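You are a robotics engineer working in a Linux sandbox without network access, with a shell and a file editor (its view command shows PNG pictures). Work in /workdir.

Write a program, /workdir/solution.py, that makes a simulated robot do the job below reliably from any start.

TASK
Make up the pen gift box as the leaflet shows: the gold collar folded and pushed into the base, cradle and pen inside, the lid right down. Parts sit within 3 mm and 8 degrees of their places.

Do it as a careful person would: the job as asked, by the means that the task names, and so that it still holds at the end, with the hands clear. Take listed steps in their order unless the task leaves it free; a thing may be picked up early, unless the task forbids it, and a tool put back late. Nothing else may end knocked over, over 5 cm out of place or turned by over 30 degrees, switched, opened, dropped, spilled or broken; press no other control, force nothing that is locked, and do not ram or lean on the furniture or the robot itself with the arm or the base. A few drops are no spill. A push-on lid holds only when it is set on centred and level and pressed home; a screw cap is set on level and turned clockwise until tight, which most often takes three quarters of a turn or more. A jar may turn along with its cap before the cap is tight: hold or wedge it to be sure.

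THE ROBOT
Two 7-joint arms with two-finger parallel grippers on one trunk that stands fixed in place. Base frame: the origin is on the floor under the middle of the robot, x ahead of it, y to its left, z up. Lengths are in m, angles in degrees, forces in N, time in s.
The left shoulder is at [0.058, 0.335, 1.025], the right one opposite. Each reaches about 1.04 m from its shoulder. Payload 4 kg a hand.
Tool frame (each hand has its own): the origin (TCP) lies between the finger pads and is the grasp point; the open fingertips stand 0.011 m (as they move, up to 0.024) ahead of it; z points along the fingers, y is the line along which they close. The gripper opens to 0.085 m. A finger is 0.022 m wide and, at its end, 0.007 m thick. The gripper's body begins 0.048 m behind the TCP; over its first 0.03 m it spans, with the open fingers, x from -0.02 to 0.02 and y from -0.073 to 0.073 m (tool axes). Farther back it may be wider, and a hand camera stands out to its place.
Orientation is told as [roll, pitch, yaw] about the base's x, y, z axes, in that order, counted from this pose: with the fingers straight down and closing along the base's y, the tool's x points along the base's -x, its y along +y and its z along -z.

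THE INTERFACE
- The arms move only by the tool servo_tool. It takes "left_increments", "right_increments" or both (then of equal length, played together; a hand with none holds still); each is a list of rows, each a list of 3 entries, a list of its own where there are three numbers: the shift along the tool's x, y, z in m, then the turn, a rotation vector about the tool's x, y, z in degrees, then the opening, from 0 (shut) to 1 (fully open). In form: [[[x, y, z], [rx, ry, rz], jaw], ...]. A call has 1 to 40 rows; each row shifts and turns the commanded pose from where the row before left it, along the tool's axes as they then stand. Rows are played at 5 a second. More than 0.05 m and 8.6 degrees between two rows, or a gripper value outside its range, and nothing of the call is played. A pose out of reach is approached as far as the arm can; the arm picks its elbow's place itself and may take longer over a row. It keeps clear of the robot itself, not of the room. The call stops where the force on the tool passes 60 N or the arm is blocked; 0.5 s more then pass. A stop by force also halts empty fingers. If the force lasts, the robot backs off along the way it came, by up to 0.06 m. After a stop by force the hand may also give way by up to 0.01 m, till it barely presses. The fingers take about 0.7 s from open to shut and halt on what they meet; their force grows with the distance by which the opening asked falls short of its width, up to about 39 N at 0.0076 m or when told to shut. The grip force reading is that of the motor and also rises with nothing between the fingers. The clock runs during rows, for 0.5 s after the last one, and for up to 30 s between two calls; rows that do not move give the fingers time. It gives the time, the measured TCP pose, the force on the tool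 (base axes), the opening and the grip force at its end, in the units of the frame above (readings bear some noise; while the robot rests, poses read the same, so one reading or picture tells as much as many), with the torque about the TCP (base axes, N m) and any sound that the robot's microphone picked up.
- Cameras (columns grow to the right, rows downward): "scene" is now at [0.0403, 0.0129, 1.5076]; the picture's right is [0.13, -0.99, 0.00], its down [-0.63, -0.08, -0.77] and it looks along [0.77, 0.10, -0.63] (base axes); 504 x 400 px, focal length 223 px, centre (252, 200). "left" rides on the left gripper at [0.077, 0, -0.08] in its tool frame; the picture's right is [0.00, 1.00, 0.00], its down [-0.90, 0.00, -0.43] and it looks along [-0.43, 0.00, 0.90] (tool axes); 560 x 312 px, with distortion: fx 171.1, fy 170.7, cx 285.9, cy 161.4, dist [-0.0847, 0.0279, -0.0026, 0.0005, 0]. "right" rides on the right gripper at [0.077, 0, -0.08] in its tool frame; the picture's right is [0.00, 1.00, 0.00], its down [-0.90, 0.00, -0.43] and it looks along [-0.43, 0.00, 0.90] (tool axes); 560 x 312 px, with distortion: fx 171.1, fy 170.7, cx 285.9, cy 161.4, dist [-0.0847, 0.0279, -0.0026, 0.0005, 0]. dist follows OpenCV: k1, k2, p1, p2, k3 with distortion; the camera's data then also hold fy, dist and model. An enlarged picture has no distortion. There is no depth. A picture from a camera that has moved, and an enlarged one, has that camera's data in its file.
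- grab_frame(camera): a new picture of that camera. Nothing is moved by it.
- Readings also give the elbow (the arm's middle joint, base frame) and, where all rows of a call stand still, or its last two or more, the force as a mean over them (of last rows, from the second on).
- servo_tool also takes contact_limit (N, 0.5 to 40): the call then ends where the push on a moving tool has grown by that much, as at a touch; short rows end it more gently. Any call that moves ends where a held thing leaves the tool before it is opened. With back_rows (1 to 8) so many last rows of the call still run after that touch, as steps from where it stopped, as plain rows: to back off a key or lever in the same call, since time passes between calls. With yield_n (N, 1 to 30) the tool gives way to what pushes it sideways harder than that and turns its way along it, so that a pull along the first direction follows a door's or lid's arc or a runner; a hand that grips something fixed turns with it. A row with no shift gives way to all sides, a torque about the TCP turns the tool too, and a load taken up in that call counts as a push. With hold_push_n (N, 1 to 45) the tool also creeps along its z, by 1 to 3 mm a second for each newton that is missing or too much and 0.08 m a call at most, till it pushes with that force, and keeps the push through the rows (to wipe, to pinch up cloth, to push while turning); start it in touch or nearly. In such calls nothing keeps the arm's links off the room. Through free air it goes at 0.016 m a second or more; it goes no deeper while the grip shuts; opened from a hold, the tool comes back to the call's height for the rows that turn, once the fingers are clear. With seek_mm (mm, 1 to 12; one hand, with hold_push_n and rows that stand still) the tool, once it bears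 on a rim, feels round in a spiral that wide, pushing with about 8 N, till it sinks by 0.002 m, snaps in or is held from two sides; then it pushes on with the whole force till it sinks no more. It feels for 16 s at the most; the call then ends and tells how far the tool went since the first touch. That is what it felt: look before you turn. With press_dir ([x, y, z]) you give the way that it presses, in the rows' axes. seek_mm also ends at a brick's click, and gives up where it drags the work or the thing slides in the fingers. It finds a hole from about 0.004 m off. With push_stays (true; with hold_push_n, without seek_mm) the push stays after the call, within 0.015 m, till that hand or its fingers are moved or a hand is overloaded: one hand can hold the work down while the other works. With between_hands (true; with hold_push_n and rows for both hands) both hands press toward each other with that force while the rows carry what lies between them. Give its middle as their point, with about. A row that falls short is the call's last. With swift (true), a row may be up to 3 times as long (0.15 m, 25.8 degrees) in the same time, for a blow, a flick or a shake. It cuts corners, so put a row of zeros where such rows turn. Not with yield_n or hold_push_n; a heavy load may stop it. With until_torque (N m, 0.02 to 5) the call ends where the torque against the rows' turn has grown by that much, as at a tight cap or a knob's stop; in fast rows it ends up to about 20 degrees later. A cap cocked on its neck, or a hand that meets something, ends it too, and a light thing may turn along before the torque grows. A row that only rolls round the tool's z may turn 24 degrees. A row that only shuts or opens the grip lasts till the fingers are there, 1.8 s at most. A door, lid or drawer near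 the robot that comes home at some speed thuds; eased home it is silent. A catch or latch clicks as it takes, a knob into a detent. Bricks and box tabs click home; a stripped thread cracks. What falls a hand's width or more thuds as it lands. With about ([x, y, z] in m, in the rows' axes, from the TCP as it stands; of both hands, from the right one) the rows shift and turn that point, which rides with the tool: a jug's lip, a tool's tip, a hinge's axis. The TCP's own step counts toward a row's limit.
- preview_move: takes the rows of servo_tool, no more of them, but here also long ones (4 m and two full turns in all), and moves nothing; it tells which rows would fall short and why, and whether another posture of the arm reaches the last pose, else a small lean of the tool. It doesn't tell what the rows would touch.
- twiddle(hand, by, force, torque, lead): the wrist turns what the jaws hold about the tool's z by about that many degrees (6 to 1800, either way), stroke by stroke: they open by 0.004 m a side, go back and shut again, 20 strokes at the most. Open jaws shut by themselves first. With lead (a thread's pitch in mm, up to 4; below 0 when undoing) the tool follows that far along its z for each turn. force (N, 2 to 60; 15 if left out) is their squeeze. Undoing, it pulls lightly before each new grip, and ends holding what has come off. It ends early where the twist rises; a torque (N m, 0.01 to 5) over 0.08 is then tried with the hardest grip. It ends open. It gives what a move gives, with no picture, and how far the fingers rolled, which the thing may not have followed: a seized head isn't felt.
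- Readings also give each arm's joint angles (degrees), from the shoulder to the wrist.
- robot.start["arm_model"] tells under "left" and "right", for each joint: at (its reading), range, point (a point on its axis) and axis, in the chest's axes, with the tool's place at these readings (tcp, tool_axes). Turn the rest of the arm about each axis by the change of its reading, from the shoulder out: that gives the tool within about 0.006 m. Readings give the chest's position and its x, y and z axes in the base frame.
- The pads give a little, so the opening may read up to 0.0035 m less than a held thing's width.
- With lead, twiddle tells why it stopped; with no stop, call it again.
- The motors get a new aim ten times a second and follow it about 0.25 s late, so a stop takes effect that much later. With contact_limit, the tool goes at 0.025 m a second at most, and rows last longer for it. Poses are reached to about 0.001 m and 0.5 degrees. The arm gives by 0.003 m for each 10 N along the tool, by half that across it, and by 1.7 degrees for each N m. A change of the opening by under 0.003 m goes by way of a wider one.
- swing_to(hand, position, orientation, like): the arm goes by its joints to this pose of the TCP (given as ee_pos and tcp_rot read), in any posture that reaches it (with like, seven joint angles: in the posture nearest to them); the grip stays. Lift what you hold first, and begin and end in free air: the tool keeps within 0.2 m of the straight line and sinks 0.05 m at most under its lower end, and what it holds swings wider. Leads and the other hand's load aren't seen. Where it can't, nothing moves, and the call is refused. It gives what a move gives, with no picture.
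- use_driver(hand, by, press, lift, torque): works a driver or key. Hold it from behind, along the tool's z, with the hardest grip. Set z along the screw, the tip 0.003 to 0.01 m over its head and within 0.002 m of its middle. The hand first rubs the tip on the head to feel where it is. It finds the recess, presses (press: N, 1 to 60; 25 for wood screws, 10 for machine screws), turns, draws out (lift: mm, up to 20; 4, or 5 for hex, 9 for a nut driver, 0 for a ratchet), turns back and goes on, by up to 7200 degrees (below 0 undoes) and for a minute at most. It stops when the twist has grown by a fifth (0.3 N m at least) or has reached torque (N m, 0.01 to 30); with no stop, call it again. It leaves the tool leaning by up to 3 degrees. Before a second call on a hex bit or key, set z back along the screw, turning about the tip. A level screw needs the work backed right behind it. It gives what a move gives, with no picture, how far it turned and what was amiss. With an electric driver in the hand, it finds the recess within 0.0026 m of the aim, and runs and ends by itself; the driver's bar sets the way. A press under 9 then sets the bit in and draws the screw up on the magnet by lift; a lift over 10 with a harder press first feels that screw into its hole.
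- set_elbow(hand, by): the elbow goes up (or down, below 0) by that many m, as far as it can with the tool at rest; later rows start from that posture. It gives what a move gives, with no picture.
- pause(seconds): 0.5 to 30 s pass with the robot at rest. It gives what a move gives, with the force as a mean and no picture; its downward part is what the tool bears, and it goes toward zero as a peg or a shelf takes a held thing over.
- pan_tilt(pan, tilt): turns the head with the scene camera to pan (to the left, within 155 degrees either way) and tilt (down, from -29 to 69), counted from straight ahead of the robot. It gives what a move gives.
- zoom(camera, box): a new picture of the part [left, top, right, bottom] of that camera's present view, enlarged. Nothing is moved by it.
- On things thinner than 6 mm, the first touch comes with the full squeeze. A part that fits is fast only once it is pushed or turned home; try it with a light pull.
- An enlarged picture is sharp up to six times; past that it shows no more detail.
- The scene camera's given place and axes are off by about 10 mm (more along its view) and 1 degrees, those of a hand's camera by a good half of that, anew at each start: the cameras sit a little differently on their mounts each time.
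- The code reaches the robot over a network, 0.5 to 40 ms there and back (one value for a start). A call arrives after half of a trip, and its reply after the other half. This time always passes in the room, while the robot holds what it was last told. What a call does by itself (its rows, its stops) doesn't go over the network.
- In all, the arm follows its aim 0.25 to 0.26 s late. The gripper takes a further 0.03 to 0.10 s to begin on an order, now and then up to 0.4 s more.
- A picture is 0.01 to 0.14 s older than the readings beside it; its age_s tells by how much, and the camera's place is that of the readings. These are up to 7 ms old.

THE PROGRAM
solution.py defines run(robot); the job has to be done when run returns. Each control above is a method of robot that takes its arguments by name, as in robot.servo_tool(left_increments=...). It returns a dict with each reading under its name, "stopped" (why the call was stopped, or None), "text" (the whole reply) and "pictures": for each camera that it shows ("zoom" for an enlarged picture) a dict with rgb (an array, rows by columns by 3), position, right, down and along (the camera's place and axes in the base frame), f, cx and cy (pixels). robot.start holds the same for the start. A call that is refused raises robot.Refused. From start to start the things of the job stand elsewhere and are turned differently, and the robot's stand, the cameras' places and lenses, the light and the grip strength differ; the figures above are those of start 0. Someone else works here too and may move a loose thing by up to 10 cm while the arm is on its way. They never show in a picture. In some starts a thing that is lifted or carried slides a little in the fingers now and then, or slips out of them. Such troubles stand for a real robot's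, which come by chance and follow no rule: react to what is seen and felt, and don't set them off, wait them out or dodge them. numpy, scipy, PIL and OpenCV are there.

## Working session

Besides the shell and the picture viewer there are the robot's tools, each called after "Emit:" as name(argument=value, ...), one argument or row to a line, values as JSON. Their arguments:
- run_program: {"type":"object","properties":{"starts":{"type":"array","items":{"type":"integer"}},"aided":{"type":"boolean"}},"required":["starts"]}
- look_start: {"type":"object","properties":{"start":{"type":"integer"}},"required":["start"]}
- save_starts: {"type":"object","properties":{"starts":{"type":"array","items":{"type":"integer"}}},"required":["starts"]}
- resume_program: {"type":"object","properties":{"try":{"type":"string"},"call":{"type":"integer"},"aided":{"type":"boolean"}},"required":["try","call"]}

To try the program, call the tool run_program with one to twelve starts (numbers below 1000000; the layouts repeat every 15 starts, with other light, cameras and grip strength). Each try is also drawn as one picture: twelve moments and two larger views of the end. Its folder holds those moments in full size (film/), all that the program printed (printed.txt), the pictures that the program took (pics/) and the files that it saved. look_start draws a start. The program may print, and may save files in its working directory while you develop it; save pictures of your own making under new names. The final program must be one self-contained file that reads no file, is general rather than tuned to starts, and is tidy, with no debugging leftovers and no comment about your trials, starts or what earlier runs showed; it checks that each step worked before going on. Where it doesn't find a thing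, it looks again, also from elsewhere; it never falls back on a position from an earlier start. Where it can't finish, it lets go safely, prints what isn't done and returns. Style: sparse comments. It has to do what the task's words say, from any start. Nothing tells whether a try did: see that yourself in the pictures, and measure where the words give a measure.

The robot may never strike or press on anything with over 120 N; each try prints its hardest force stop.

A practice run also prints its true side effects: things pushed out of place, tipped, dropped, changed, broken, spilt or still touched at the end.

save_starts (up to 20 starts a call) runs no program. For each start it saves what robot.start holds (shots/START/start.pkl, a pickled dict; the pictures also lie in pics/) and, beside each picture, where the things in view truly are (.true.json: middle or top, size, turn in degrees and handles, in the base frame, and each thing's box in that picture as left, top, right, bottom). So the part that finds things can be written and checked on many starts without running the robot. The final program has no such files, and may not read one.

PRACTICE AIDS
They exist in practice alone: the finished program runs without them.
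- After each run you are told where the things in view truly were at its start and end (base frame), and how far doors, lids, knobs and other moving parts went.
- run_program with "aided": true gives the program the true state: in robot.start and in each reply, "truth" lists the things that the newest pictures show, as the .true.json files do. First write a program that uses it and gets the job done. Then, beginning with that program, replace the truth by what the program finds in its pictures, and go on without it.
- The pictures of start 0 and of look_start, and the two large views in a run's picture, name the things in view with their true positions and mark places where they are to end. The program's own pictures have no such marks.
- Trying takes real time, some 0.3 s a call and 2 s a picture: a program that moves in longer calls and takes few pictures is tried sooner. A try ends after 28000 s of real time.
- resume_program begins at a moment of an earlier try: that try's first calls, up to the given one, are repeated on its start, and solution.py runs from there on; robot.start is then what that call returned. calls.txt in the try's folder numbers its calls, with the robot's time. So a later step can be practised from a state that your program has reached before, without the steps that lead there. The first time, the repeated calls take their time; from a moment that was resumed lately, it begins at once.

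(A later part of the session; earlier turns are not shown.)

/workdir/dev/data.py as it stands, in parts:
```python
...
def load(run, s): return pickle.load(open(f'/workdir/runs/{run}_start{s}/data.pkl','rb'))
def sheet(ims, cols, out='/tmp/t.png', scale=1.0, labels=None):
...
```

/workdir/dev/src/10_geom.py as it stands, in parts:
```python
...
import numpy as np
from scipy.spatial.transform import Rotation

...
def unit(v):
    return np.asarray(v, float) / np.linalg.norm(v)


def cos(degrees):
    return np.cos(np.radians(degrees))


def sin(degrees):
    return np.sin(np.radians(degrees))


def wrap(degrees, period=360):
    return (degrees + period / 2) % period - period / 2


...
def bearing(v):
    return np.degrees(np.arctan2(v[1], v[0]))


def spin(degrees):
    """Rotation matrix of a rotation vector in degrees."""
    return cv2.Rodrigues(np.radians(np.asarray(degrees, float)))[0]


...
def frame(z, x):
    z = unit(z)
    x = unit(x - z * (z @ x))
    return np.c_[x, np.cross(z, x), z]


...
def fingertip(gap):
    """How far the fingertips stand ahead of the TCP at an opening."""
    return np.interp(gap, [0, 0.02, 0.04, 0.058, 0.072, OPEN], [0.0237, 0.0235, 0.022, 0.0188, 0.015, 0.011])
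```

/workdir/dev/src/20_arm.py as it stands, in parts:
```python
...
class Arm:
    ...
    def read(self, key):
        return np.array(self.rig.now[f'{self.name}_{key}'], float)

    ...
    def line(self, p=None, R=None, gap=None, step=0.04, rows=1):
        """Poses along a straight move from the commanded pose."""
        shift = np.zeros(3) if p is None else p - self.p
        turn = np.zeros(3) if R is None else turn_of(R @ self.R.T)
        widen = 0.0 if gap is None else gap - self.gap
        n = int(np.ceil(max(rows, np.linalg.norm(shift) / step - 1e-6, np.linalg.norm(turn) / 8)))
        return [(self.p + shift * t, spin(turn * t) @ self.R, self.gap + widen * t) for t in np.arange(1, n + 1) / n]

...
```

View /tmp/t.png

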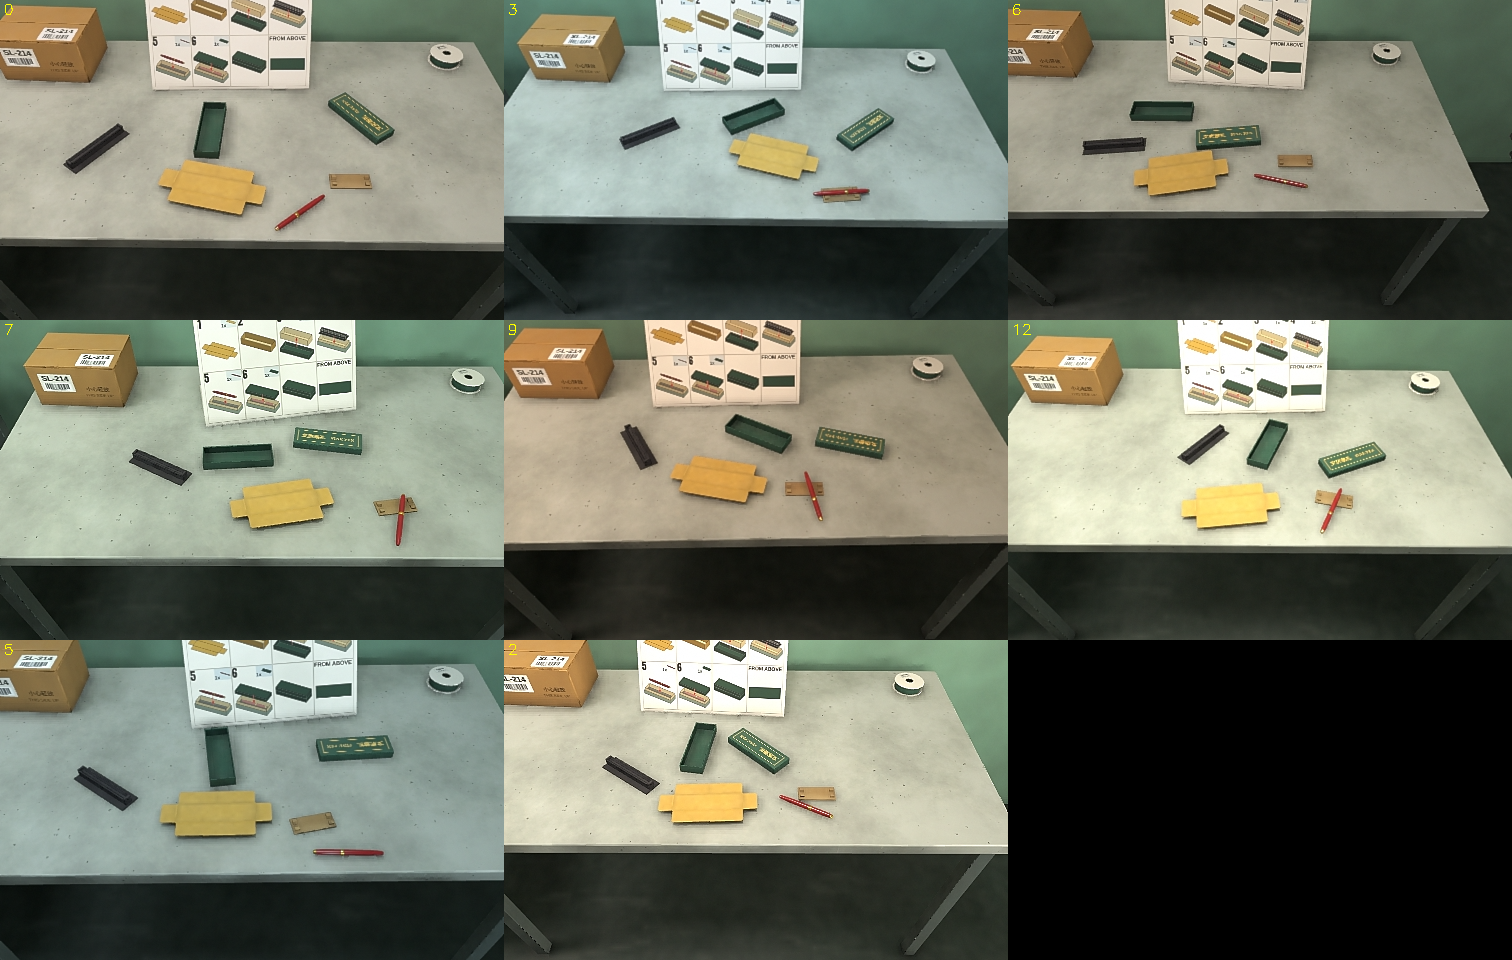

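View /tmp/t2.png

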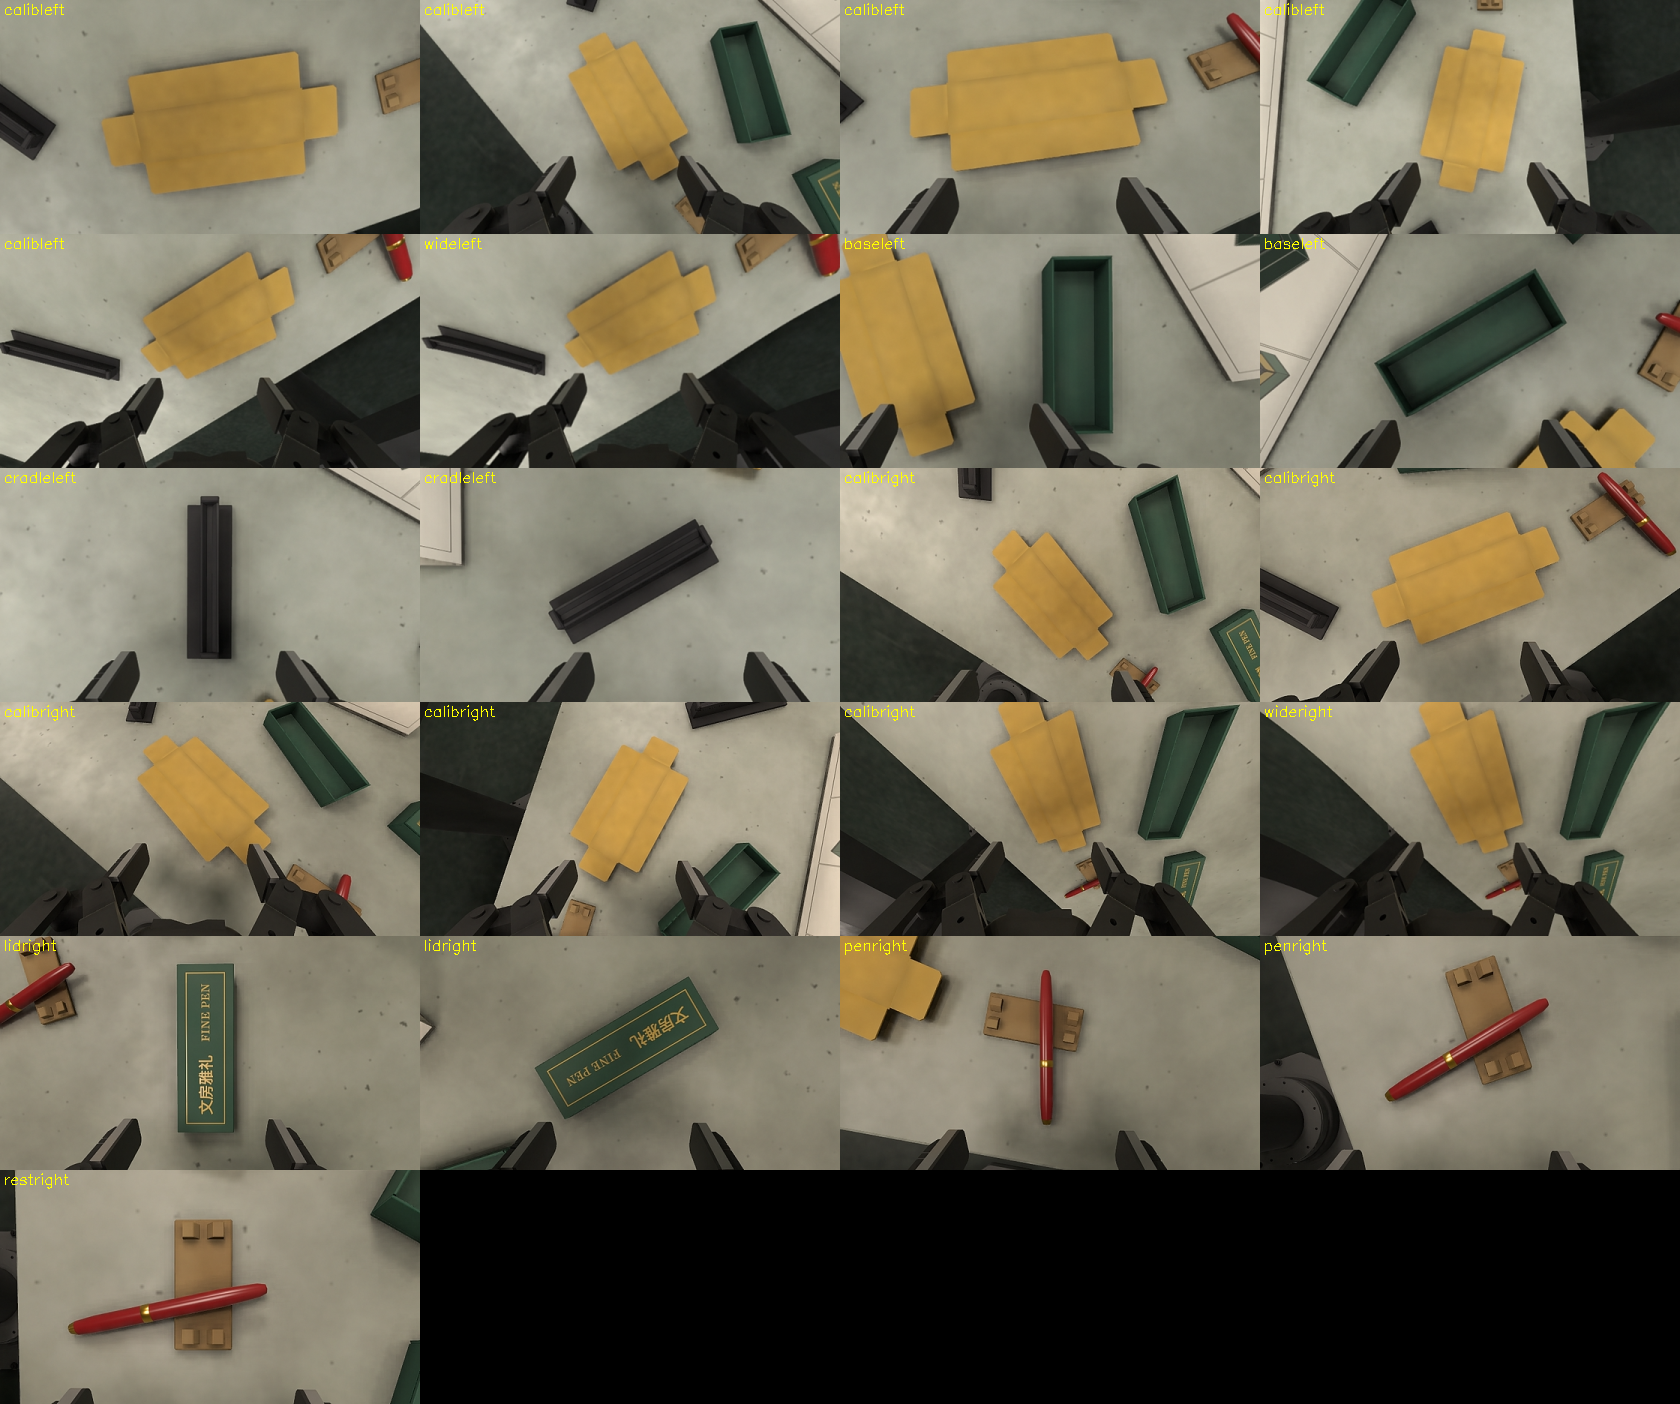

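```bash
cd /workdir; python3 - <<'EOF'
from dev.data import *
np.set_printoptions(precision=2,suppress=True,linewidth=200)
def proj(p,P):
    d=np.array(P)-p['position']; z=d@p['along']
    return np.stack([p['cx']+p['f']*(d@p['right'])/z,p['cy']+p['f']*(d@p['down'])/z],-1)
pts={}
for s in [0,3,6,7,9,12,5,2]:
    D=load('012',s); W={}
    for d in D[1:]:
        im=d['pic']['rgb'].reshape(-1,3).astype(float)
        sat=1-im.min(1)/(im.max(1)+1); ok=(sat<0.3)&(im.max(1)>90)
        W.setdefault(d['cam'],[]).append(np.median(im[ok],0))
    print(s,{k:(np.median(v,0).round(),np.ptp(np.array(v)[:,1]),np.ptp(np.array(v)[:,0]/np.array(v)[:,2]).round(2)) for k,v in W.items()})
    for d in D[2:]:
        if d['tag']=='wide': continue
        w=np.median(W[d['cam']],0)
        name={'calib':'gold card collar','base':'pen box base','lid':'pen box lid','cradle':'velvet pen cradle','pen':'lacquer pen','rest':'pen rest'}[d['tag']]
        rgb=d['pic']['rgb']; n=(rgb.astype(float)+4)/(w+4)
        o=d['truth'][name]; t=np.radians(o['yaw']); u=np.array([np.cos(t),np.sin(t),0]); v=np.array([-u[1],u[0],0])
        a,b=o['size'][:2]
        P=[np.array(o['centre'])+i*u*(a/2+.01)+j*v*(b/2+.01) for i,j in[(1,1),(1,-1),(-1,-1),(-1,1)]]
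        m=np.zeros(rgb.shape[:2],np.uint8); cv2.fillConvexPoly(m,proj(d['pic'],P).astype(np.int32),1)
        nt=(np.abs(np.log(n)).max(2)>0.5).astype(np.uint8); nt=cv2.erode(nt,np.ones((5,5)))
        pts.setdefault(d['tag'],[]).append(n[(m&nt)>0][::20])
        tb=cv2.erode(((np.ptp(np.log(n),axis=2)<0.2)&(n.min(2)>0.45)).astype(np.uint8),np.ones((3,3)))
        pts.setdefault('table',[]).append(n[tb>0][::200])
I=np.full((600,1200,3),255,np.uint8)
col={'calib':(0,200,255),'base':(0,160,0),'lid':(200,200,0),'cradle':(0,0,0),'pen':(0,0,255),'rest':(200,0,200),'table':(150,150,150)}
for k,v in pts.items():
    v=np.log(np.vstack(v)); rg=v[:,0]-v[:,1]; gb=v[:,1]-v[:,2]; L=v.max(1)
    print(k,'rg',np.percentile(rg,[1,10,50,90,99]),'gb',np.percentile(gb,[1,10,50,90,99]),'max',np.exp(np.percentile(L,[1,10,50,90,99])))
    for x,y,l in list(zip(rg,gb,L))[::max(1,len(rg)//3000)]:
        cv2.circle(I,(int(200+x*200),int(400-y*200)),0,col[k],-1); cv2.circle(I,(int(800+x*200),int(120-l*150)),0,col[k],-1)
for x in (200,400,800,1000): cv2.line(I,(x,0),(x,600),(200,200,200))
for y in (200,400): cv2.line(I,(0,y),(600,y),(200,200,200))
for y in (120,270,420): cv2.line(I,(600,y),(1200,y),(200,200,200))
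cv2.imwrite('/tmp/t.png',I)
EOF
```

```text
0 {'scene': (array([173., 170., 154.]), np.float64(0.0), np.float64(0.0)), 'left': (array([187., 184., 168.]), np.float64(38.0), np.float64(0.01)), 'right': (array([173., 178., 174.]), np.float64(24.0), np.float64(0.01))}
3 {'scene': (array([167., 184., 178.]), np.float64(0.0), np.float64(0.0)), 'left': (array([182., 172., 152.]), np.float64(30.0), np.float64(0.02)), 'right': (array([157., 164., 153.]), np.float64(38.0), np.float64(0.01))}
6 {'scene': (array([150., 148., 131.]), np.float64(0.0), np.float64(0.0)), 'left': (array([144., 148., 136.]), np.float64(25.0), np.float64(0.0)), 'right': (array([145., 143., 128.]), np.float64(20.0), np.float64(0.01))}
7 {'scene': (array([168., 181., 161.]), np.float64(0.0), np.float64(0.0)), 'left': (array([182., 186., 168.]), np.float64(38.0), np.float64(0.01)), 'right': (array([166., 177., 160.]), np.float64(28.0), np.float64(0.01))}
9 {'scene': (array([165., 153., 129.]), np.float64(0.0), np.float64(0.0)), 'left': (array([156., 156., 140.]), np.float64(32.0), np.float64(0.02)), 'right': (array([151., 145., 125.]), np.float64(34.0), np.float64(0.02))}
12 {'scene': (array([210., 212., 184.]), np.float64(0.0), np.float64(0.0)), 'left': (array([174., 180., 162.]), np.float64(24.0), np.float64(0.01)), 'right': (array([168., 175., 145.]), np.float64(46.0), np.float64(0.01))}
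5 {'scene': (array([147., 164., 158.]), np.float64(0.0), np.float64(0.0)), 'left': (array([126., 142., 138.]), np.float64(18.0), np.float64(0.01)), 'right': (array([145., 154., 145.]), np.float64(19.0), np.float64(0.01))}
2 {'scene': (array([200., 198., 175.]), np.float64(0.0), np.float64(0.0)), 'left': (array([173., 171., 153.]), np.float64(23.0), np.float64(0.01)), 'right': (array([152., 151., 136.]), np.float64(33.0), np.float64(0.01))}
calib rg [0.2  0.21 0.22 0.23 0.25] gb [0.51 0.54 0.57 0.61 0.64] max [0.78 0.92 1.15 1.26 1.31]
table rg [-0.02 -0.01  0.    0.01  0.04] gb [-0.03 -0.01 -0.    0.01  0.03] max [0.59 0.83 1.   1.13 1.32]
base rg [-0.54 -0.4  -0.29 -0.22  0.01] gb [0.01 0.06 0.09 0.14 0.24] max [0.11 0.21 0.41 0.52 0.59]
cradle rg [-0.03  0.01  0.04  0.06  0.08] gb [-0.13 -0.11 -0.08 -0.05  0.  ] max [0.11 0.21 0.31 0.38 0.45]
lid rg [-0.38 -0.35 -0.3  -0.2   0.03] gb [-0.01  0.07  0.1   0.12  0.26] max [0.29 0.43 0.55 0.62 0.67]
pen rg [0.01 0.2  0.91 1.31 1.44] gb [-0.14 -0.09 -0.01  0.29  0.98] max [0.38 0.56 0.79 0.91 0.99]
rest rg [0.18 0.2  0.21 0.96 1.35] gb [-0.11  0.01  0.28  0.31  0.45] max [0.37 0.66 0.86 0.94 0.99]
```

View /tmp/t.png

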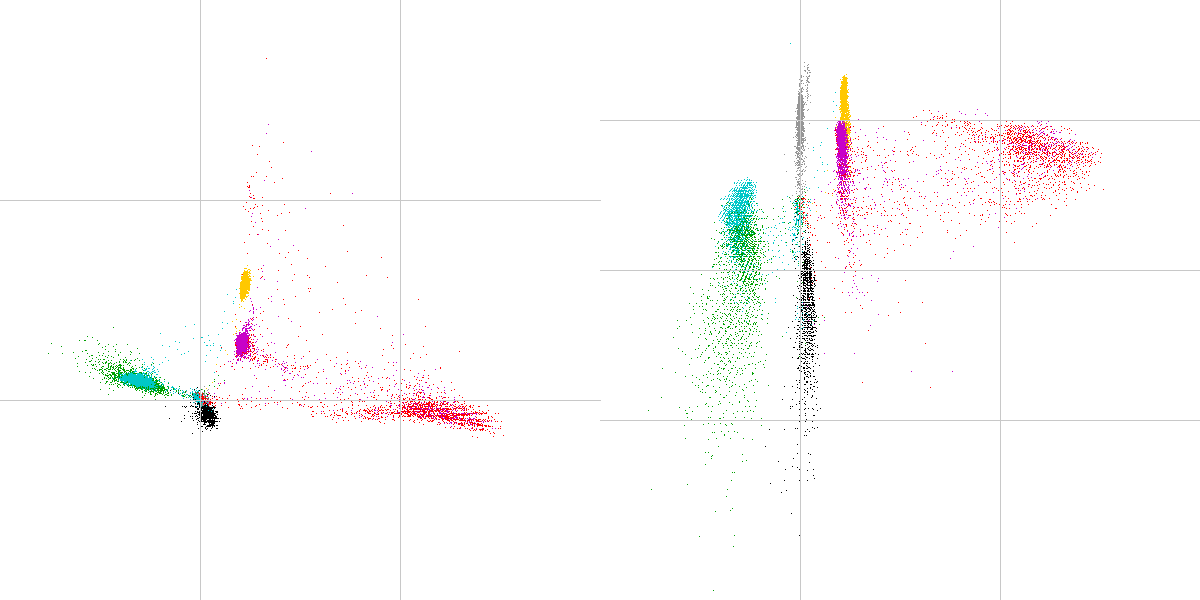

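```bash
cd /workdir/dev/src; sed -i 's/^from scipy.spatial.transform import Rotation/from scipy.spatial import ConvexHull\nfrom scipy.spatial.transform import Rotation/' 10_geom.py
cat > 30_shapes.py <<'EOF'
# Shapes are lists of convex parts (colour, corner points): x along the length, z up from the underside.
LENGTH, WIDTH, BASE_HEIGHT, LID_HEIGHT, BOARD = 0.172, 0.058, 0.024, 0.020, 0.0025
CARD, FLAP, HINGE_X, HINGE_Y, TAB_WIDTH, BLOCK_HEIGHT = 0.0015, 0.033, 0.082, 0.025, 0.047, 0.012
CRADLE_LENGTH, CRADLE_WIDTH, CRADLE_HEIGHT, RIDGE = 0.161, 0.047, 0.022, 0.018
PEN_LENGTH, PEN_RADIUS = 0.138, 0.006
FLAP_WAYS = [Y, -Y, X, -X]
UPRIGHT = np.full(4, 88.0)


def block(x, y, z):
    """Corners of a block; each size is a range, or one length centred on zero."""
    ranges = [s if isinstance(s, tuple) else (-s / 2, s / 2) for s in (x, y, z)]
    return np.array([[a, b, c] for a in ranges[0] for b in ranges[1] for c in ranges[2]])


def flap_frame(k, bend):
    """Middle of a flap's crease, and its axes: outward over the flap, along the crease, its inner face."""
    out = FLAP_WAYS[k]
    crease = out * (HINGE_Y if k < 2 else HINGE_X) + Z * CARD / 2
    return crease, frame(Z * cos(bend) - out * sin(bend), out * cos(bend) + Z * sin(bend))


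def collar_shape(bends):
    parts = [('gold', block(2 * HINGE_X, 2 * HINGE_Y, (0, CARD)))]
    for k, bend in enumerate(bends):
        half, cut = HINGE_X if k < 2 else TAB_WIDTH / 2, 0.002
        outline = [(0, half), (FLAP - cut, half), (FLAP, half - cut)]
        points = np.array([[a, b * s, c * CARD / 2] for a, b in outline for s in (1, -1) for c in (1, -1)])
        crease, axes = flap_frame(k, bend)
        parts.append(('gold', crease + points @ axes.T))
    return parts


def base_shape(_):
    parts = [('green', block(LENGTH, WIDTH, (0, BOARD)))]
    for s in (1, -1):
        parts.append(('green', block(LENGTH, (s * (WIDTH / 2 - BOARD), s * WIDTH / 2), (0, BASE_HEIGHT))))
        parts.append(('green', block((s * (LENGTH / 2 - BOARD), s * LENGTH / 2), WIDTH, (0, BASE_HEIGHT))))
    return parts


def lid_shape(_):
    return [('green', block(LENGTH, WIDTH, (0, LID_HEIGHT)))]


def cradle_shape(_):
    return [('black', block(CRADLE_LENGTH, CRADLE_WIDTH, (0, 0.002))), ('black', block(0.15, RIDGE, (0, CRADLE_HEIGHT)))]


def pen_shape(_):
    rings = [(PEN_LENGTH / 2, 0.003), (0.06, 0.005), (0.045, PEN_RADIUS)]
    return [('red', np.array([[s * x, r * cos(a), PEN_RADIUS + r * sin(a)]
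                              for x, r in rings for s in (1, -1) for a in range(0, 360, 30)]))]


def rest_shape(_):
    return [('wood', block(0.09, 0.04, (0, 0.004)))]


def gripper_shape(gap):
    """The gripper in its tool frame, a little oversized."""
    inner, tip = gap / 2 - 0.0015, fingertip(gap) + 0.002
    parts = [(None, block(0.08, 0.09, (-0.15, -0.066)))]
    for s in (1, -1):
        parts.append((None, block(0.026, (s * inner, s * (inner + 0.012)), (tip - 0.042, tip))))
        link = block(0.032, (s * (inner + 0.004), s * (inner + 0.024)), (tip - 0.042, tip - 0.03))
        parts.append((None, np.r_[link, block(0.044, (0, s * (0.05 + gap * 0.3)), (-0.07, tip - 0.062))]))
    return parts


class Thing:
    """A shape at a pose. form holds the shape's own figures, such as the collar's bends."""

    def __init__(self, shape, p, R, form=()):
        self.shape, self.p, self.R, self.form = shape, np.array(p, float), R, np.array(form, float)

    @property
    def yaw(self):
        return bearing(self.R[:, 0])

    def at(self, local):
        return self.p + np.asarray(local, float) @ self.R.T

    def parts(self):
        return [(colour, self.at(points)) for colour, points in self.shape(self.form)]

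    def points(self):
        return np.vstack([points for _, points in self.parts()])

    def nudged(self, by):
        return Thing(self.shape, self.at(by[:3]), self.R @ spin(by[3:6]), self.form + by[6:6 + len(self.form)])


EOF
cat > 40_vision.py <<'EOF'
class Camera:
    """What has been learnt about a camera: the table's colour in it, and how it sits off its given place."""

    def __init__(self, name):
        self.name, self.white, self.offset = name, None, np.zeros(6)


class View:
    """An undistorted picture, sorted into the colours of the parts."""

    def __init__(self, camera, picture, in_the_way=()):
        self.camera, self.in_the_way = camera, list(in_the_way)
        self.origin = np.array(picture['position'], float)
        self.axes = np.array([picture['right'], picture['down'], picture['along']], float).T
        self.f, self.centre = picture['f'], np.array([picture['cx'], picture['cy']]) - 0.5
        self.rgb = np.array(picture['rgb'], np.float32)
        self.size = np.array(self.rgb.shape[1::-1])
        if camera.white is None:
            bright = self.rgb.max(2)
            grey = (self.rgb.min(2) > 0.68 * bright) & (bright > 0.55 * np.percentile(bright, 90))
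            camera.white = np.median(self.rgb[grey], 0)
        tone = np.log((cv2.GaussianBlur(self.rgb, (0, 0), 0.7) + 4) / (camera.white + 4))
        rg, gb, level = tone[..., 0] - tone[..., 1], tone[..., 1] - tone[..., 2], np.exp(tone.max(2))

        def over(value, limit, soft=0.08):
            return np.clip(0.5 + (value - limit) / soft, 0, 1).astype(np.float32)

        self.maps = {
            'gold': over(gb, 0.40) * over(rg, 0.05) * over(-rg, -0.55),
            'wood': over(rg, 0.12) * over(-rg, -0.36) * over(gb, 0.15) * over(-gb, -0.42),
            'green': over(-rg, 0.15),
            'black': over(-level, -0.5) * over(rg, -0.08) * over(-rg, -0.2) * over(-gb, -0.03),
            'red': over(rg, 0.5),
            'table': over(-np.hypot(rg, gb), -0.1) * over(level, 0.52),
        }

    def pose(self, extra=0.0):
        offset = self.camera.offset + extra
        return self.origin + self.axes @ offset[:3], self.axes @ spin(offset[3:])

    def project(self, points, extra=0.0):
        origin, axes = self.pose(extra)
        local = (points - origin) @ axes
        return local[..., :2] / np.maximum(local[..., 2:], 0.01) * self.f + self.centre

    def rays(self, pixels, extra=0.0):
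        origin, axes = self.pose(extra)
        return origin, np.c_[(pixels - self.centre) / self.f, np.ones(len(pixels))] @ axes.T

    def shows(self, pixels, margin=0.0):
        return np.all((pixels >= margin) & (pixels <= self.size - 1 - margin), axis=-1)

    def sample(self, image, pixels):
        return cv2.remap(image, pixels.astype(np.float32), None, cv2.INTER_LINEAR, borderMode=cv2.BORDER_REPLICATE)


def depths(parts, origin, rays):
    """Depth at which each ray enters each convex part, inf for a miss."""
    found = np.full((len(parts), len(rays)), np.inf)
    for row, (_, points) in zip(found, parts):
        planes = ConvexHull(points).equations
        slope, height = rays @ planes[:, :3].T, planes[:, :3] @ origin + planes[:, 3]
        with np.errstate(divide='ignore', invalid='ignore'):
            t = -height / slope
        enter, leave = np.where(slope < 0, t, -np.inf).max(1), np.where(slope > 0, t, np.inf).min(1)
        hit = (enter < leave) & (enter > 0)
        row[hit] = enter[hit]
    return found


def outline(view, parts, extra):
    """Points on the visible colour borders: corner indices, share between them, outward normal, part."""
    first, rows = 0, []
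    for k, (_, points) in enumerate(parts):
        pixels = np.clip(view.project(points, extra), -3000, 3000)
        hull = cv2.convexHull(pixels.astype(np.float32), returnPoints=False).ravel()
        for a, b in zip(hull, np.roll(hull, -1)):
            edge = pixels[b] - pixels[a]
            n = int(np.linalg.norm(edge) / 4 + 0.5)
            for t in (np.arange(n) + 0.5) / max(n, 1):
                rows.append([first + a, first + b, t, *unit([edge[1], -edge[0]]), k, *(pixels[a] + t * edge)])
        first += len(points)
    rows = np.array(rows).reshape(-1, 8)
    rows = rows[view.shows(rows[:, 6:], 4)]
    normal, part, pixels = rows[:, 3:5], rows[:, 5].astype(int), rows[:, 6:]
    everything = parts + view.in_the_way
    colours = np.array([str(colour) for colour, _ in everything] + ['table'])
    keep = np.ones(len(rows), bool)
    for off in (-0.3, -2.0, 0.5, 2.5):
        found = depths(everything, *view.rays(pixels + off * normal, extra))
        nearest = np.where(np.isfinite(found).any(0), found.argmin(0), -1)
        if off == -0.3:
            keep &= nearest == part
        keep &= (colours[nearest] == colours[part]) if off < 0 else (colours[nearest] != colours[part]) & (colours[nearest] != 'None')
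    return rows[keep]


def borders(view, colour, pixels, normal, reach):
    """How far along each normal the colour really ends (nan where it does not)."""
    steps = np.arange(-reach - 4, reach + 4.1, 0.5)
    lines = pixels[:, None] + steps[:, None] * normal[:, None]
    share = np.cumsum(view.sample(view.maps[colour], lines), 1)
    middle = np.arange(8, len(steps) - 8)
    drop = (share[:, middle - 1] - share[:, middle - 6] - share[:, middle + 5] + share[:, middle]) / 5
    drop[~view.shows(lines[:, middle], 2)] = 0
    best = np.argmax(drop - 0.25 * np.abs(steps[middle]) / reach, 1)
    each = np.arange(len(pixels))
    near = middle[best][:, None] + np.arange(-6, 7)
    rgb = view.sample(view.rgb, lines)[each[:, None], near]
    contrast = rgb[:, :3].mean(1) - rgb[:, -3:].mean(1)
    level = np.einsum('nsc,nc->ns', rgb, contrast)
    fall = np.maximum(level[:, :-2] - level[:, 2:], 0)
    fall = np.maximum(fall - 0.4 * fall.max(1, keepdims=True), 0) + 1e-9
    where = (fall * steps[near][:, 1:-1]).sum(1) / fall.sum(1)
    return np.where((drop[each, best] > 0.55) & (np.linalg.norm(contrast, axis=1) > 12), where, np.nan)


def fit(views, thing, play, reach=0.012, cameras=()):
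    """Fits a thing's outline to views, within its play (m, degrees), along with the offsets of some cameras.

    The result carries match, the share of its outline that was found, and doubt, the play that is left.
    """
    n = len(play)
    mount = {True: [0.012] * 3 + [1.2] * 3, False: [0.007] * 3 + [0.8] * 3}
    play = np.maximum(np.concatenate([play] + [mount[camera.name == 'scene'] for camera in cameras]), 1e-9)
    theta = np.zeros(len(play))

    def extra(view, theta):
        return theta[n:].reshape(-1, 6)[cameras.index(view.camera)] if view.camera in cameras else 0.0

    def corners(theta):
        points = thing.nudged(theta[:n]).points()
        return [view.project(points, extra(view, theta)) for view in views]

    def across(marks, pixels):
        return np.concatenate([np.einsum('nc,nc->n', uv[m[:, 0].astype(int)] * (1 - m[:, 2:3]) + uv[m[:, 1].astype(int)] * m[:, 2:3], m[:, 3:5])
                               for m, uv in zip(marks, pixels)])

    for share in (1.0, 0.7, 0.4, 0.15, 0.0, 0.0):
        parts, marks, gaps, spans = thing.nudged(theta[:n]).parts(), [], [], []
        for view in views:
            span = int(np.clip(share * reach * view.f / np.linalg.norm(thing.p - view.origin), 3, 60))
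            m = outline(view, parts, extra(view, theta))
            gap = np.full(len(m), np.nan)
            for colour in {colour for colour, _ in parts}:
                own = np.array([parts[int(k)][0] == colour for k in m[:, 5]], bool)
                if own.any():
                    gap[own] = borders(view, colour, m[own, 6:], m[own, 3:5], span)
            marks.append(m)
            gaps.append(gap)
            spans.append(np.full(len(m), span))
        gap, span = np.concatenate(gaps), np.concatenate(spans)
        seen = np.isfinite(gap)
        start = across(marks, corners(theta))
        goal = start + np.nan_to_num(gap)
        J = np.array([(across(marks, corners(theta + 1e-3 * step)) - start) / 1e-3 for step in np.diag(play)]).T
        change = np.zeros(len(play))
        for scale in (0.8, 0.5, 0.3, 0.2, 0.2):
            miss = goal - start - J @ change
            weight = 0.25 * seen / (1 + (miss / (scale * span)) ** 2) ** 2
            H = J.T @ (weight[:, None] * J) + np.eye(len(play))
            change += np.linalg.solve(H, J.T @ (weight * miss) - theta / play - change)
        theta += change * play
    result = thing.nudged(theta[:n])
    miss = np.where(seen, np.abs(goal - across(marks, corners(theta))), np.inf)
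    ends = np.cumsum([len(m) for m in marks])
    result.matches = [np.sum(part < 1.3) / max(len(part), 15) for part in np.split(miss, ends[:-1])]
    result.match = np.sum(miss < 1.3) / max(len(miss), 30)
    result.doubt = (np.sqrt(np.diag(np.linalg.inv(H))) * play)[:n]
    result.offsets = [camera.offset + more for camera, more in zip(cameras, theta[n:].reshape(-1, 6))]
    result.dbg = (marks, gaps, miss)  #DBG
    return result


EOF
cd /workdir; cat > dev/lib.py <<'EOF'
import glob, numpy as np
from dev.data import *
for f in sorted(glob.glob('/workdir/dev/src/[1-8]*.py')): exec(compile(open(f).read(), f, 'exec'))
np.set_printoptions(precision=2, suppress=True, linewidth=200)
def axes_of(now, n): return Rotation.from_euler('xyz', now[n+'_tcp_rot'], degrees=True).as_matrix() @ np.diag([-1.0, 1.0, -1.0])
def mkview(d, cams):
    way = []
    for n in ('left', 'right'):
        way += Thing(lambda f: gripper_shape(f[0]), d['now'][n+'_ee_pos'], axes_of(d['now'], n), [d['now'][n+'_width']]).parts()
    return View(cams[d['cam']], d['pic'], way)
def draw(view, things=(), k=None, scale=2, occl=False):
    im = cv2.resize(view.rgb.astype(np.uint8), None, fx=scale, fy=scale, interpolation=cv2.INTER_CUBIC)
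    def P(uv): return tuple(int(x) for x in ((np.array(uv)+0.5)*scale-0.5)*16)
    if occl:
        for _, pts in view.in_the_way:
            h = cv2.convexHull(np.clip(view.project(pts), -2000, 2000).astype('f4'))[:, 0]
            cv2.polylines(im, [np.array([P(x) for x in h])], True, (0, 120, 255), 1, cv2.LINE_AA, 4)
    for t in things:
        m = outline(view, t.parts(), 0.0); parts = t.parts()
        for r in m:
            g = borders(view, parts[int(r[5])][0], r[None, 6:], r[None, 3:5], 3)[0]
            cv2.circle(im, P(r[6:]), 14, (0, 255, 0) if abs(g) < 0.6 else (0, 255, 255) if abs(g) < 1.3 else (255, 0, 255), -1, cv2.LINE_AA, 4)
    return im
def true_thing(T, name, shape, form=()):
    o = T[name]; h = {'collar': 0.00075}.get(name.split()[-1], o['size'][2]/2)
    return Thing(shape, np.array(o['centre'])-Z*h, spin(o['yaw']*Z), form)
EOF
cat > dev/t1.py <<'EOF'
from dev.lib import *
import time
CAL={}
for s in [0,3,6,7,9,12,5,2]:
    D=load('012',s); cams={n:Camera(n) for n in ('scene','left','right')}
    views=[mkview(d,cams) for d in D if d['tag'] in('calib',)]
    t0=time.time()
    t=true_thing(D[0]['truth'],'gold card collar',collar_shape,[0]*4)
    cs=[cams['left'],cams['right']]
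    r=fit(views,t,[.02,.02,.02,0,0,5,0,0,0,0],0.016,cs)
    print(s,'dp',(r.p-t.p)*1e3,'z %.4f'%r.p[2],'yaw %.2f'%wrap(r.yaw-t.yaw),'match',np.array(r.matches),'doubt',r.doubt[:3]*1e3,'rms %.2f'%np.sqrt(np.mean(r.dbg[2][r.dbg[2]<1.3]**2)),'%.1fs'%(time.time()-t0))
    for c,o in zip(cs,r.offsets): c.offset=o; print('    ',o[:3]*1e3,o[3:])
    if s==9: sheet([draw(views[k],[r],occl=True,scale=1.5) for k in (0,1,4,7)],2)
EOF
python3 dev/t1.py
```

```text
0 dp [-0.08 -0.29 -0.32] z 0.7519 yaw -0.56 match [0.8  0.9  0.81 0.87 0.84 0.92 0.88 0.87 0.92 0.86] doubt [0.21 0.14 0.33] rms 0.39 0.8s
     [-6.   -3.43  8.51] [-0.34 -0.04  0.2 ]
     [-5.1   0.01 -0.24] [ 0.47 -0.12 -0.45]
3 dp [-0.14 -0.26 -0.44] z 0.7518 yaw -0.38 match [0.79 0.96 0.81 0.9  0.91 0.91 0.95 0.88 0.89 0.87] doubt [0.22 0.15 0.38] rms 0.39 0.8s
     [ 3.19 -2.61 -3.29] [-0.14  0.19 -0.14]
     [ 0.35 -1.71 -6.05] [ 0.35 -0.45 -0.07]
6 dp [-0.47  0.26 -0.23] z 0.7520 yaw -0.33 match [0.87 0.88 0.83 0.93 0.88 0.91 0.93 0.88 0.89 0.89] doubt [0.22 0.15 0.39] rms 0.42 0.8s
     [-0.11  2.81 -2.98] [-0.43  0.07  0.37]
     [ 0.9  -2.49  1.7 ] [-0.07  0.02 -0.61]
7 dp [ 0.37  0.34 -0.1 ] z 0.7522 yaw 0.23 match [0.95 0.85 0.89 0.88 0.96 0.87 0.98 0.81 0.89 0.88] doubt [0.22 0.15 0.38] rms 0.44 0.8s
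     [1.96 1.3  1.94] [-0.5  -0.16  0.06]
     [ 2.62 -7.25 -6.42] [-0.22  0.09 -0.17]
9 dp [-0.24 -0.09 -0.93] z 0.7513 yaw -0.26 match [0.79 0.94 0.81 0.94 0.87 0.89 0.81 0.87 0.89 0.84] doubt [0.21 0.15 0.34] rms 0.38 0.8s
     [0.8  7.04 2.89] [-0.01  0.08  0.15]
     [6.92 4.68 0.8 ] [-0.25 -0.65 -0.19]
12 dp [ 0.15  0.39 -0.28] z 0.7520 yaw 0.00 match [0.96 0.89 0.87 0.99 0.96 0.93 0.92 0.92 0.94 0.89] doubt [0.22 0.16 0.41] rms 0.48 0.8s
     [-1.99 -4.17  3.5 ] [ 0.34 -0.72  0.1 ]
     [  4.38  -5.13 -14.12] [-0.11  0.57 -0.02]
5 dp [0.02 0.23 0.31] z 0.7526 yaw -0.55 match [0.91 0.9  0.82 0.91 0.89 0.94 0.88 0.89 0.9  0.87] doubt [0.21 0.15 0.38] rms 0.40 0.8s
     [-2.77 -0.69 -5.07] [-0.32 -0.17  0.27]
     [-0.68 -2.25 -1.79] [-0.76 -0.28 -0.56]
2 dp [ 0.13  0.45 -0.43] z 0.7518 yaw -0.39 match [0.88 0.87 0.81 0.9  0.91 0.99 0.89 0.89 0.97 0.88] doubt [0.24 0.16 0.41] rms 0.43 0.8s
     [ 3.33  3.35 -2.85] [-0.07 -0.22  0.18]
     [-3.63  2.   -3.88] [ 0.19  0.12 -0.08]
```

View /tmp/t.png

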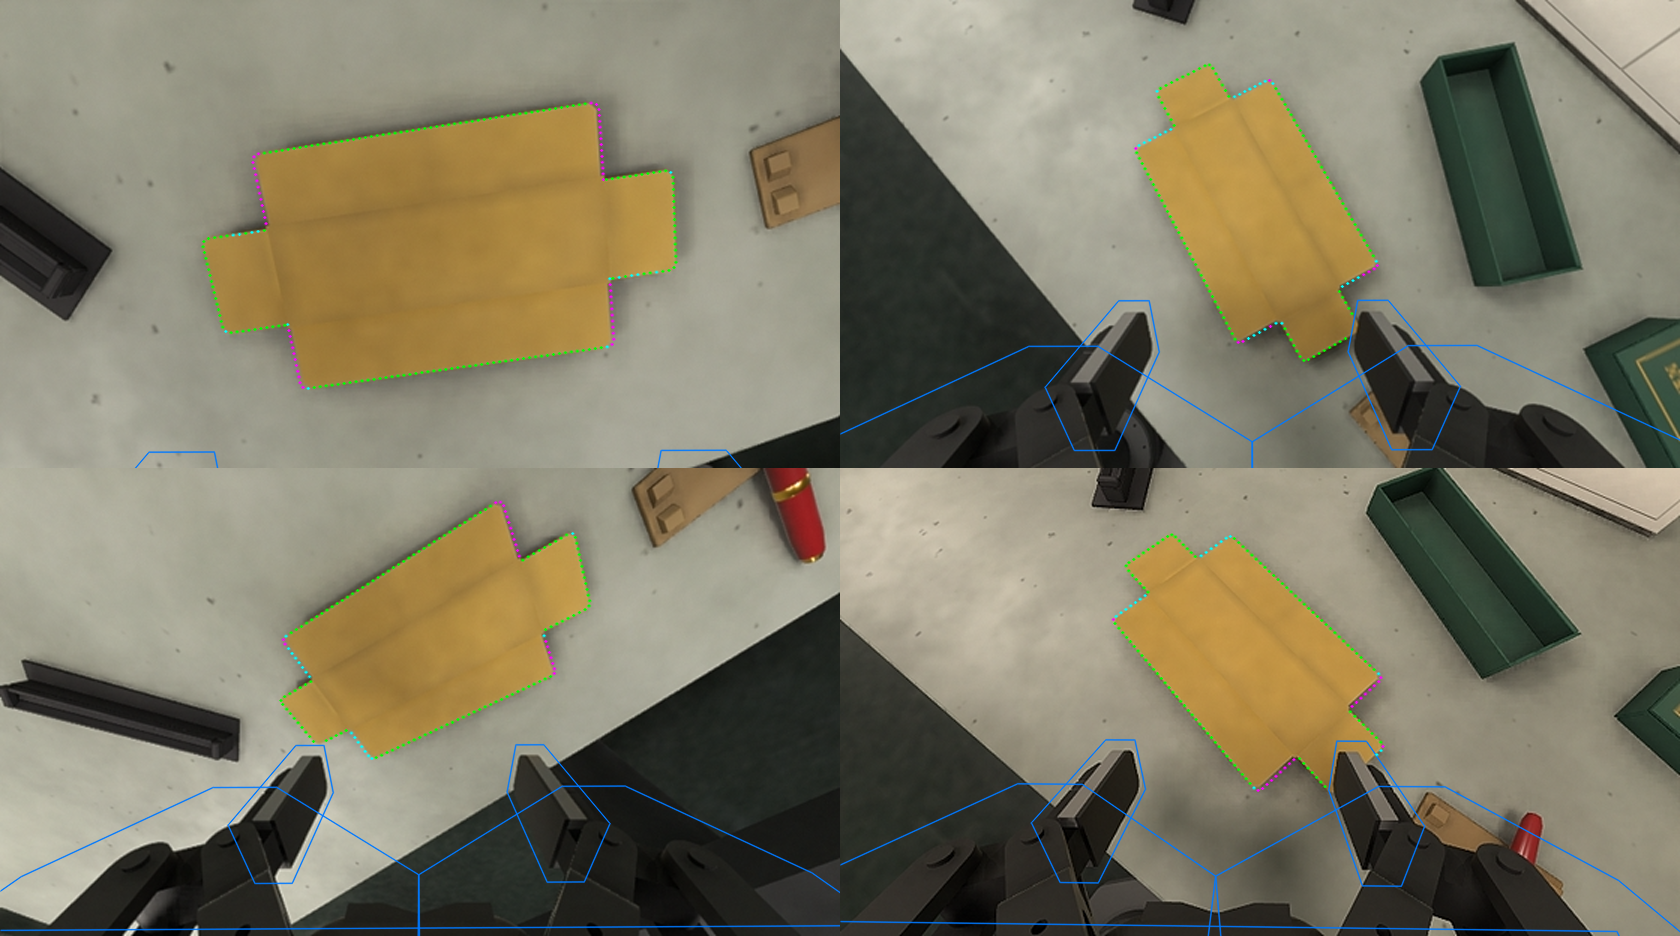

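```bash
cd /workdir; cat > dev/t2.py <<'EOF'
from dev.lib import *
import pickle,sys
def blank(f):
    parts=[('gold', block(2*HINGE_X,2*HINGE_Y,(0,CARD)))]
    for k in range(4):
        half,L,cut=(f[0],f[1],f[4]) if k<2 else (f[2],f[3],f[4])
        o=[(0,half),(L-cut,half),(L,half-cut)]
        pts=np.array([[a,b*s,c*CARD/2] for a,b in o for s in(1,-1) for c in(1,-1)])
        cr,ax=flap_frame(k,0); parts.append(('gold',cr+pts@ax.T))
    return parts
def box(f): return [('green',block(f[0],f[1],(0,f[2])))]
def cradle(f): return [('black',block(f[0],f[1],(0,f[2]))),('black',block(f[3],f[4],(0,f[5])))]
def pen(f):
    rings=[(f[0]/2,f[1]),(0.063,f[2]),(0.055,f[3]),(0.04,f[4]),(-0.04,f[5]),(-0.055,f[6]),(-0.063,f[7]),(-f[0]/2,f[8])]
    return [('red',np.array([[x,r*cos(a),PEN_RADIUS+r*sin(a)] for x,r in rings for a in range(0,360,20)]))]
CAL={}; ims=[]
for s in [0,3,6,7,9,12,5,2]:
    D=load('012',s); cams={n:Camera(n) for n in ('scene','left','right')}; T=D[-1]['truth']
    views=[mkview(d,cams) for d in D if d['tag'] in('calib',)]
    t=true_thing(T,'gold card collar',blank,[.081,.033,.0235,.033,.002])
    cs=[cams['left'],cams['right']]
    r=fit(views,t,[.02,.02,.02,0,0,5]+[.002]*5,0.022,cs)
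    print(s,'z %.4f'%r.p[2],'form',r.form*1e3,'match %.2f'%r.match,'rms %.2f'%np.sqrt(np.mean(r.dbg[2][r.dbg[2]<1.3]**2)))
    for c,o in zip(cs,r.offsets): c.offset=o
    CAL[s]=cams
    for tag,name,shape,form in [('base','pen box base',box,[.172,.058,.024]),('lid','pen box lid',box,[.172,.058,.02]),('cradle','velvet pen cradle',cradle,[.161,.047,.002,.15,.018,.022])]:
        vs=[mkview(d,cams) for d in D if d['tag'] in(tag,)]+views
        t=true_thing(T,name,shape,form); t.p[2]=0.74
        r=fit(vs,t,[.003,.003,0,0,0,2]+[.002]*len(form),0.004)
        print('     ',tag,(r.p-t.p)*1e3,r.form*1e3,'match',np.array(r.matches[:2]),'rms %.2f'%np.sqrt(np.mean(r.dbg[2][r.dbg[2]<1.3]**2)))
        if s==7: ims+=[draw(vs[1],[r],scale=1.5)]
    vs=[mkview(d,cams) for d in D if d['tag'] in('pen','rest')]
    t=true_thing(T,'lacquer pen',pen,[.138,.003,.0045,.0055,.006,.006,.0055,.0045,.003])
    r=fit(vs,t,[.003,.003,.003,0,6,2]+[.001]*9,0.006)
    print('      pen',(r.at([0,0,.006])-t.at([0,0,.006]))*1e3,'pitch %.1f'%np.degrees(r.R[2,0]),r.form*1e3,'match',np.array(r.matches))
    if s==7: ims+=[draw(vs[1],[r],scale=1.5)]
sheet(ims,2)
pickle.dump({s:{n:(c.white,c.offset) for n,c in v.items()} for s,v in CAL.items()},open('/tmp/cal.pkl','wb'))
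EOF
python3 dev/t2.py
```

```text
0 z 0.7520 form [80.88 33.24 23.81 33.27  2.96] match 1.00 rms 0.15
      base [ 0.46 -0.59  0.  ] [171.83  57.58  24.04] match [1. 1.] rms 0.41
      lid [-0.14 -0.88  0.  ] [171.45  57.89  19.89] match [1. 1.] rms 0.41
      cradle [ 0.1  -0.37  0.  ] [161.06  46.94   2.3  153.78  17.51  20.36] match [1. 1.] rms 0.27
      pen [-0.08  0.25  0.71] pitch 0.5 [137.98   2.99   4.62   5.47   5.84   5.79   4.98   4.45   2.88] match [0.91 0.92 1.  ]
3 z 0.7520 form [80.79 33.12 23.8  33.08  3.02] match 1.00 rms 0.20
      base [ 0.42 -0.57  0.  ] [171.74  57.74  23.64] match [1. 1.] rms 0.32
      lid [-0.49 -0.77 -0.  ] [172.12  58.2   19.07] match [1. 1.] rms 0.30
      cradle [-0.03  0.26  0.  ] [160.68  46.81   1.88 151.71  17.59  22.29] match [1. 1.] rms 0.34
      pen [ 0.1  -0.06 -1.88] pitch 0.1 [138.05   3.1    4.8    5.52   5.83   5.8    4.99   4.47   3.02] match [0.94 0.87 0.86]
6 z 0.7521 form [80.97 33.27 23.84 33.38  3.04] match 1.00 rms 0.16
      base [-0.07 -0.04  0.  ] [171.29  57.7   24.21] match [0.91 0.89] rms 0.53
      lid [0.48 0.09 0.  ] [171.79  57.76  19.65] match [0.87 0.68] rms 0.44
      cradle [-0.7   0.34 -0.  ] [160.04  46.73   2.56 151.37  17.92  20.16] match [0.89 0.88] rms 0.36
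      pen [-0.53 -0.28  0.39] pitch 0.0 [137.98   2.98   4.58   5.46   5.78   5.76   5.01   4.44   2.9 ] match [0.94 0.93 0.87]
7 z 0.7521 form [80.92 33.24 23.87 33.27  3.07] match 1.00 rms 0.18
      base [ 0.22 -0.36  0.  ] [171.73  57.62  24.1 ] match [1. 1.] rms 0.33
      lid [ 0.07 -0.22  0.  ] [172.05  57.69  19.69] match [1. 1.] rms 0.41
      cradle [-0.77  0.2   0.  ] [159.31  46.34   4.29 151.73  17.61  23.25] match [0.94 1.  ] rms 0.25
      pen [-0.03 -0.1   0.01] pitch 4.4 [137.98   2.99   4.56   5.3    5.76   5.82   4.96   4.5    2.84] match [0.92 0.91 0.9 ]
9 z 0.7514 form [80.94 33.28 23.84 33.35  2.93] match 0.99 rms 0.21
      base [-0.31 -0.33  0.  ] [171.73  57.64  23.87] match [1. 1.] rms 0.41
      lid [-0.25 -0.06 -0.  ] [172.06  58.01  19.06] match [1. 1.] rms 0.39
      cradle [-0.49 -0.42  0.  ] [160.65  46.44   2.89 152.82  17.22  20.97] match [0.99 0.97] rms 0.31
      pen [-0.34 -0.59 -1.83] pitch -4.5 [138.     3.     4.67   5.6    5.83   5.97   5.5    4.5    3.09] match [0.93 0.92 0.91]
12 z 0.7517 form [80.62 32.98 23.73 32.89  2.94] match 1.00 rms 0.25
      base [ 0.94  0.19 -0.  ] [173.18  58.18  21.7 ] match [0.24 1.  ] rms 0.38
      lid [ 0.47  0.08 -0.  ] [172.82  58.28  18.09] match [1. 1.] rms 0.47
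      cradle [-0.82  0.14 -0.  ] [160.73  46.56   2.18 152.17  16.88  20.98] match [0.98 0.95] rms 0.59
      pen [-0.04  0.88 -3.76] pitch -2.3 [138.01   3.06   4.75   5.62   5.96   5.8    5.5    4.5    3.25] match [0.91 0.92 0.93]
5 z 0.7525 form [81.27 33.49 23.95 33.82  3.02] match 1.00 rms 0.24
      base [ 0.58 -0.66  0.  ] [171.35  57.53  24.69] match [0.99 0.92] rms 0.51
      lid [-0.02 -0.2   0.  ] [171.01  56.61  22.04] match [0.92 0.64] rms 0.45
      cradle [0.29 0.43 0.  ] [158.99  46.74   3.36 151.64  17.42  21.6 ] match [0.83 0.89] rms 0.46
      pen [0.4  0.12 1.7 ] pitch 0.0 [137.99   2.99   4.68   5.55   5.85   5.86   5.06   4.56   2.95] match [0.91 0.91 0.8 ]
2 z 0.7519 form [81.1  33.37 23.93 33.58  2.92] match 1.00 rms 0.27
      base [ 0.99 -0.35 -0.  ] [172.53  58.19  23.08] match [0.93 0.99] rms 0.44
      lid [-0.23 -0.68  0.  ] [172.17  58.08  19.72] match [0.92 1.  ] rms 0.37
      cradle [0.36 0.63 0.  ] [161.13  47.25   1.28 151.22  18.06  22.29] match [0.93 0.89] rms 0.37
      pen [-0.23 -0.51  1.95] pitch 0.1 [137.99   3.     4.6    5.51   5.85   5.88   5.03   4.5    2.89] match [0.92 0.91 0.88]
```

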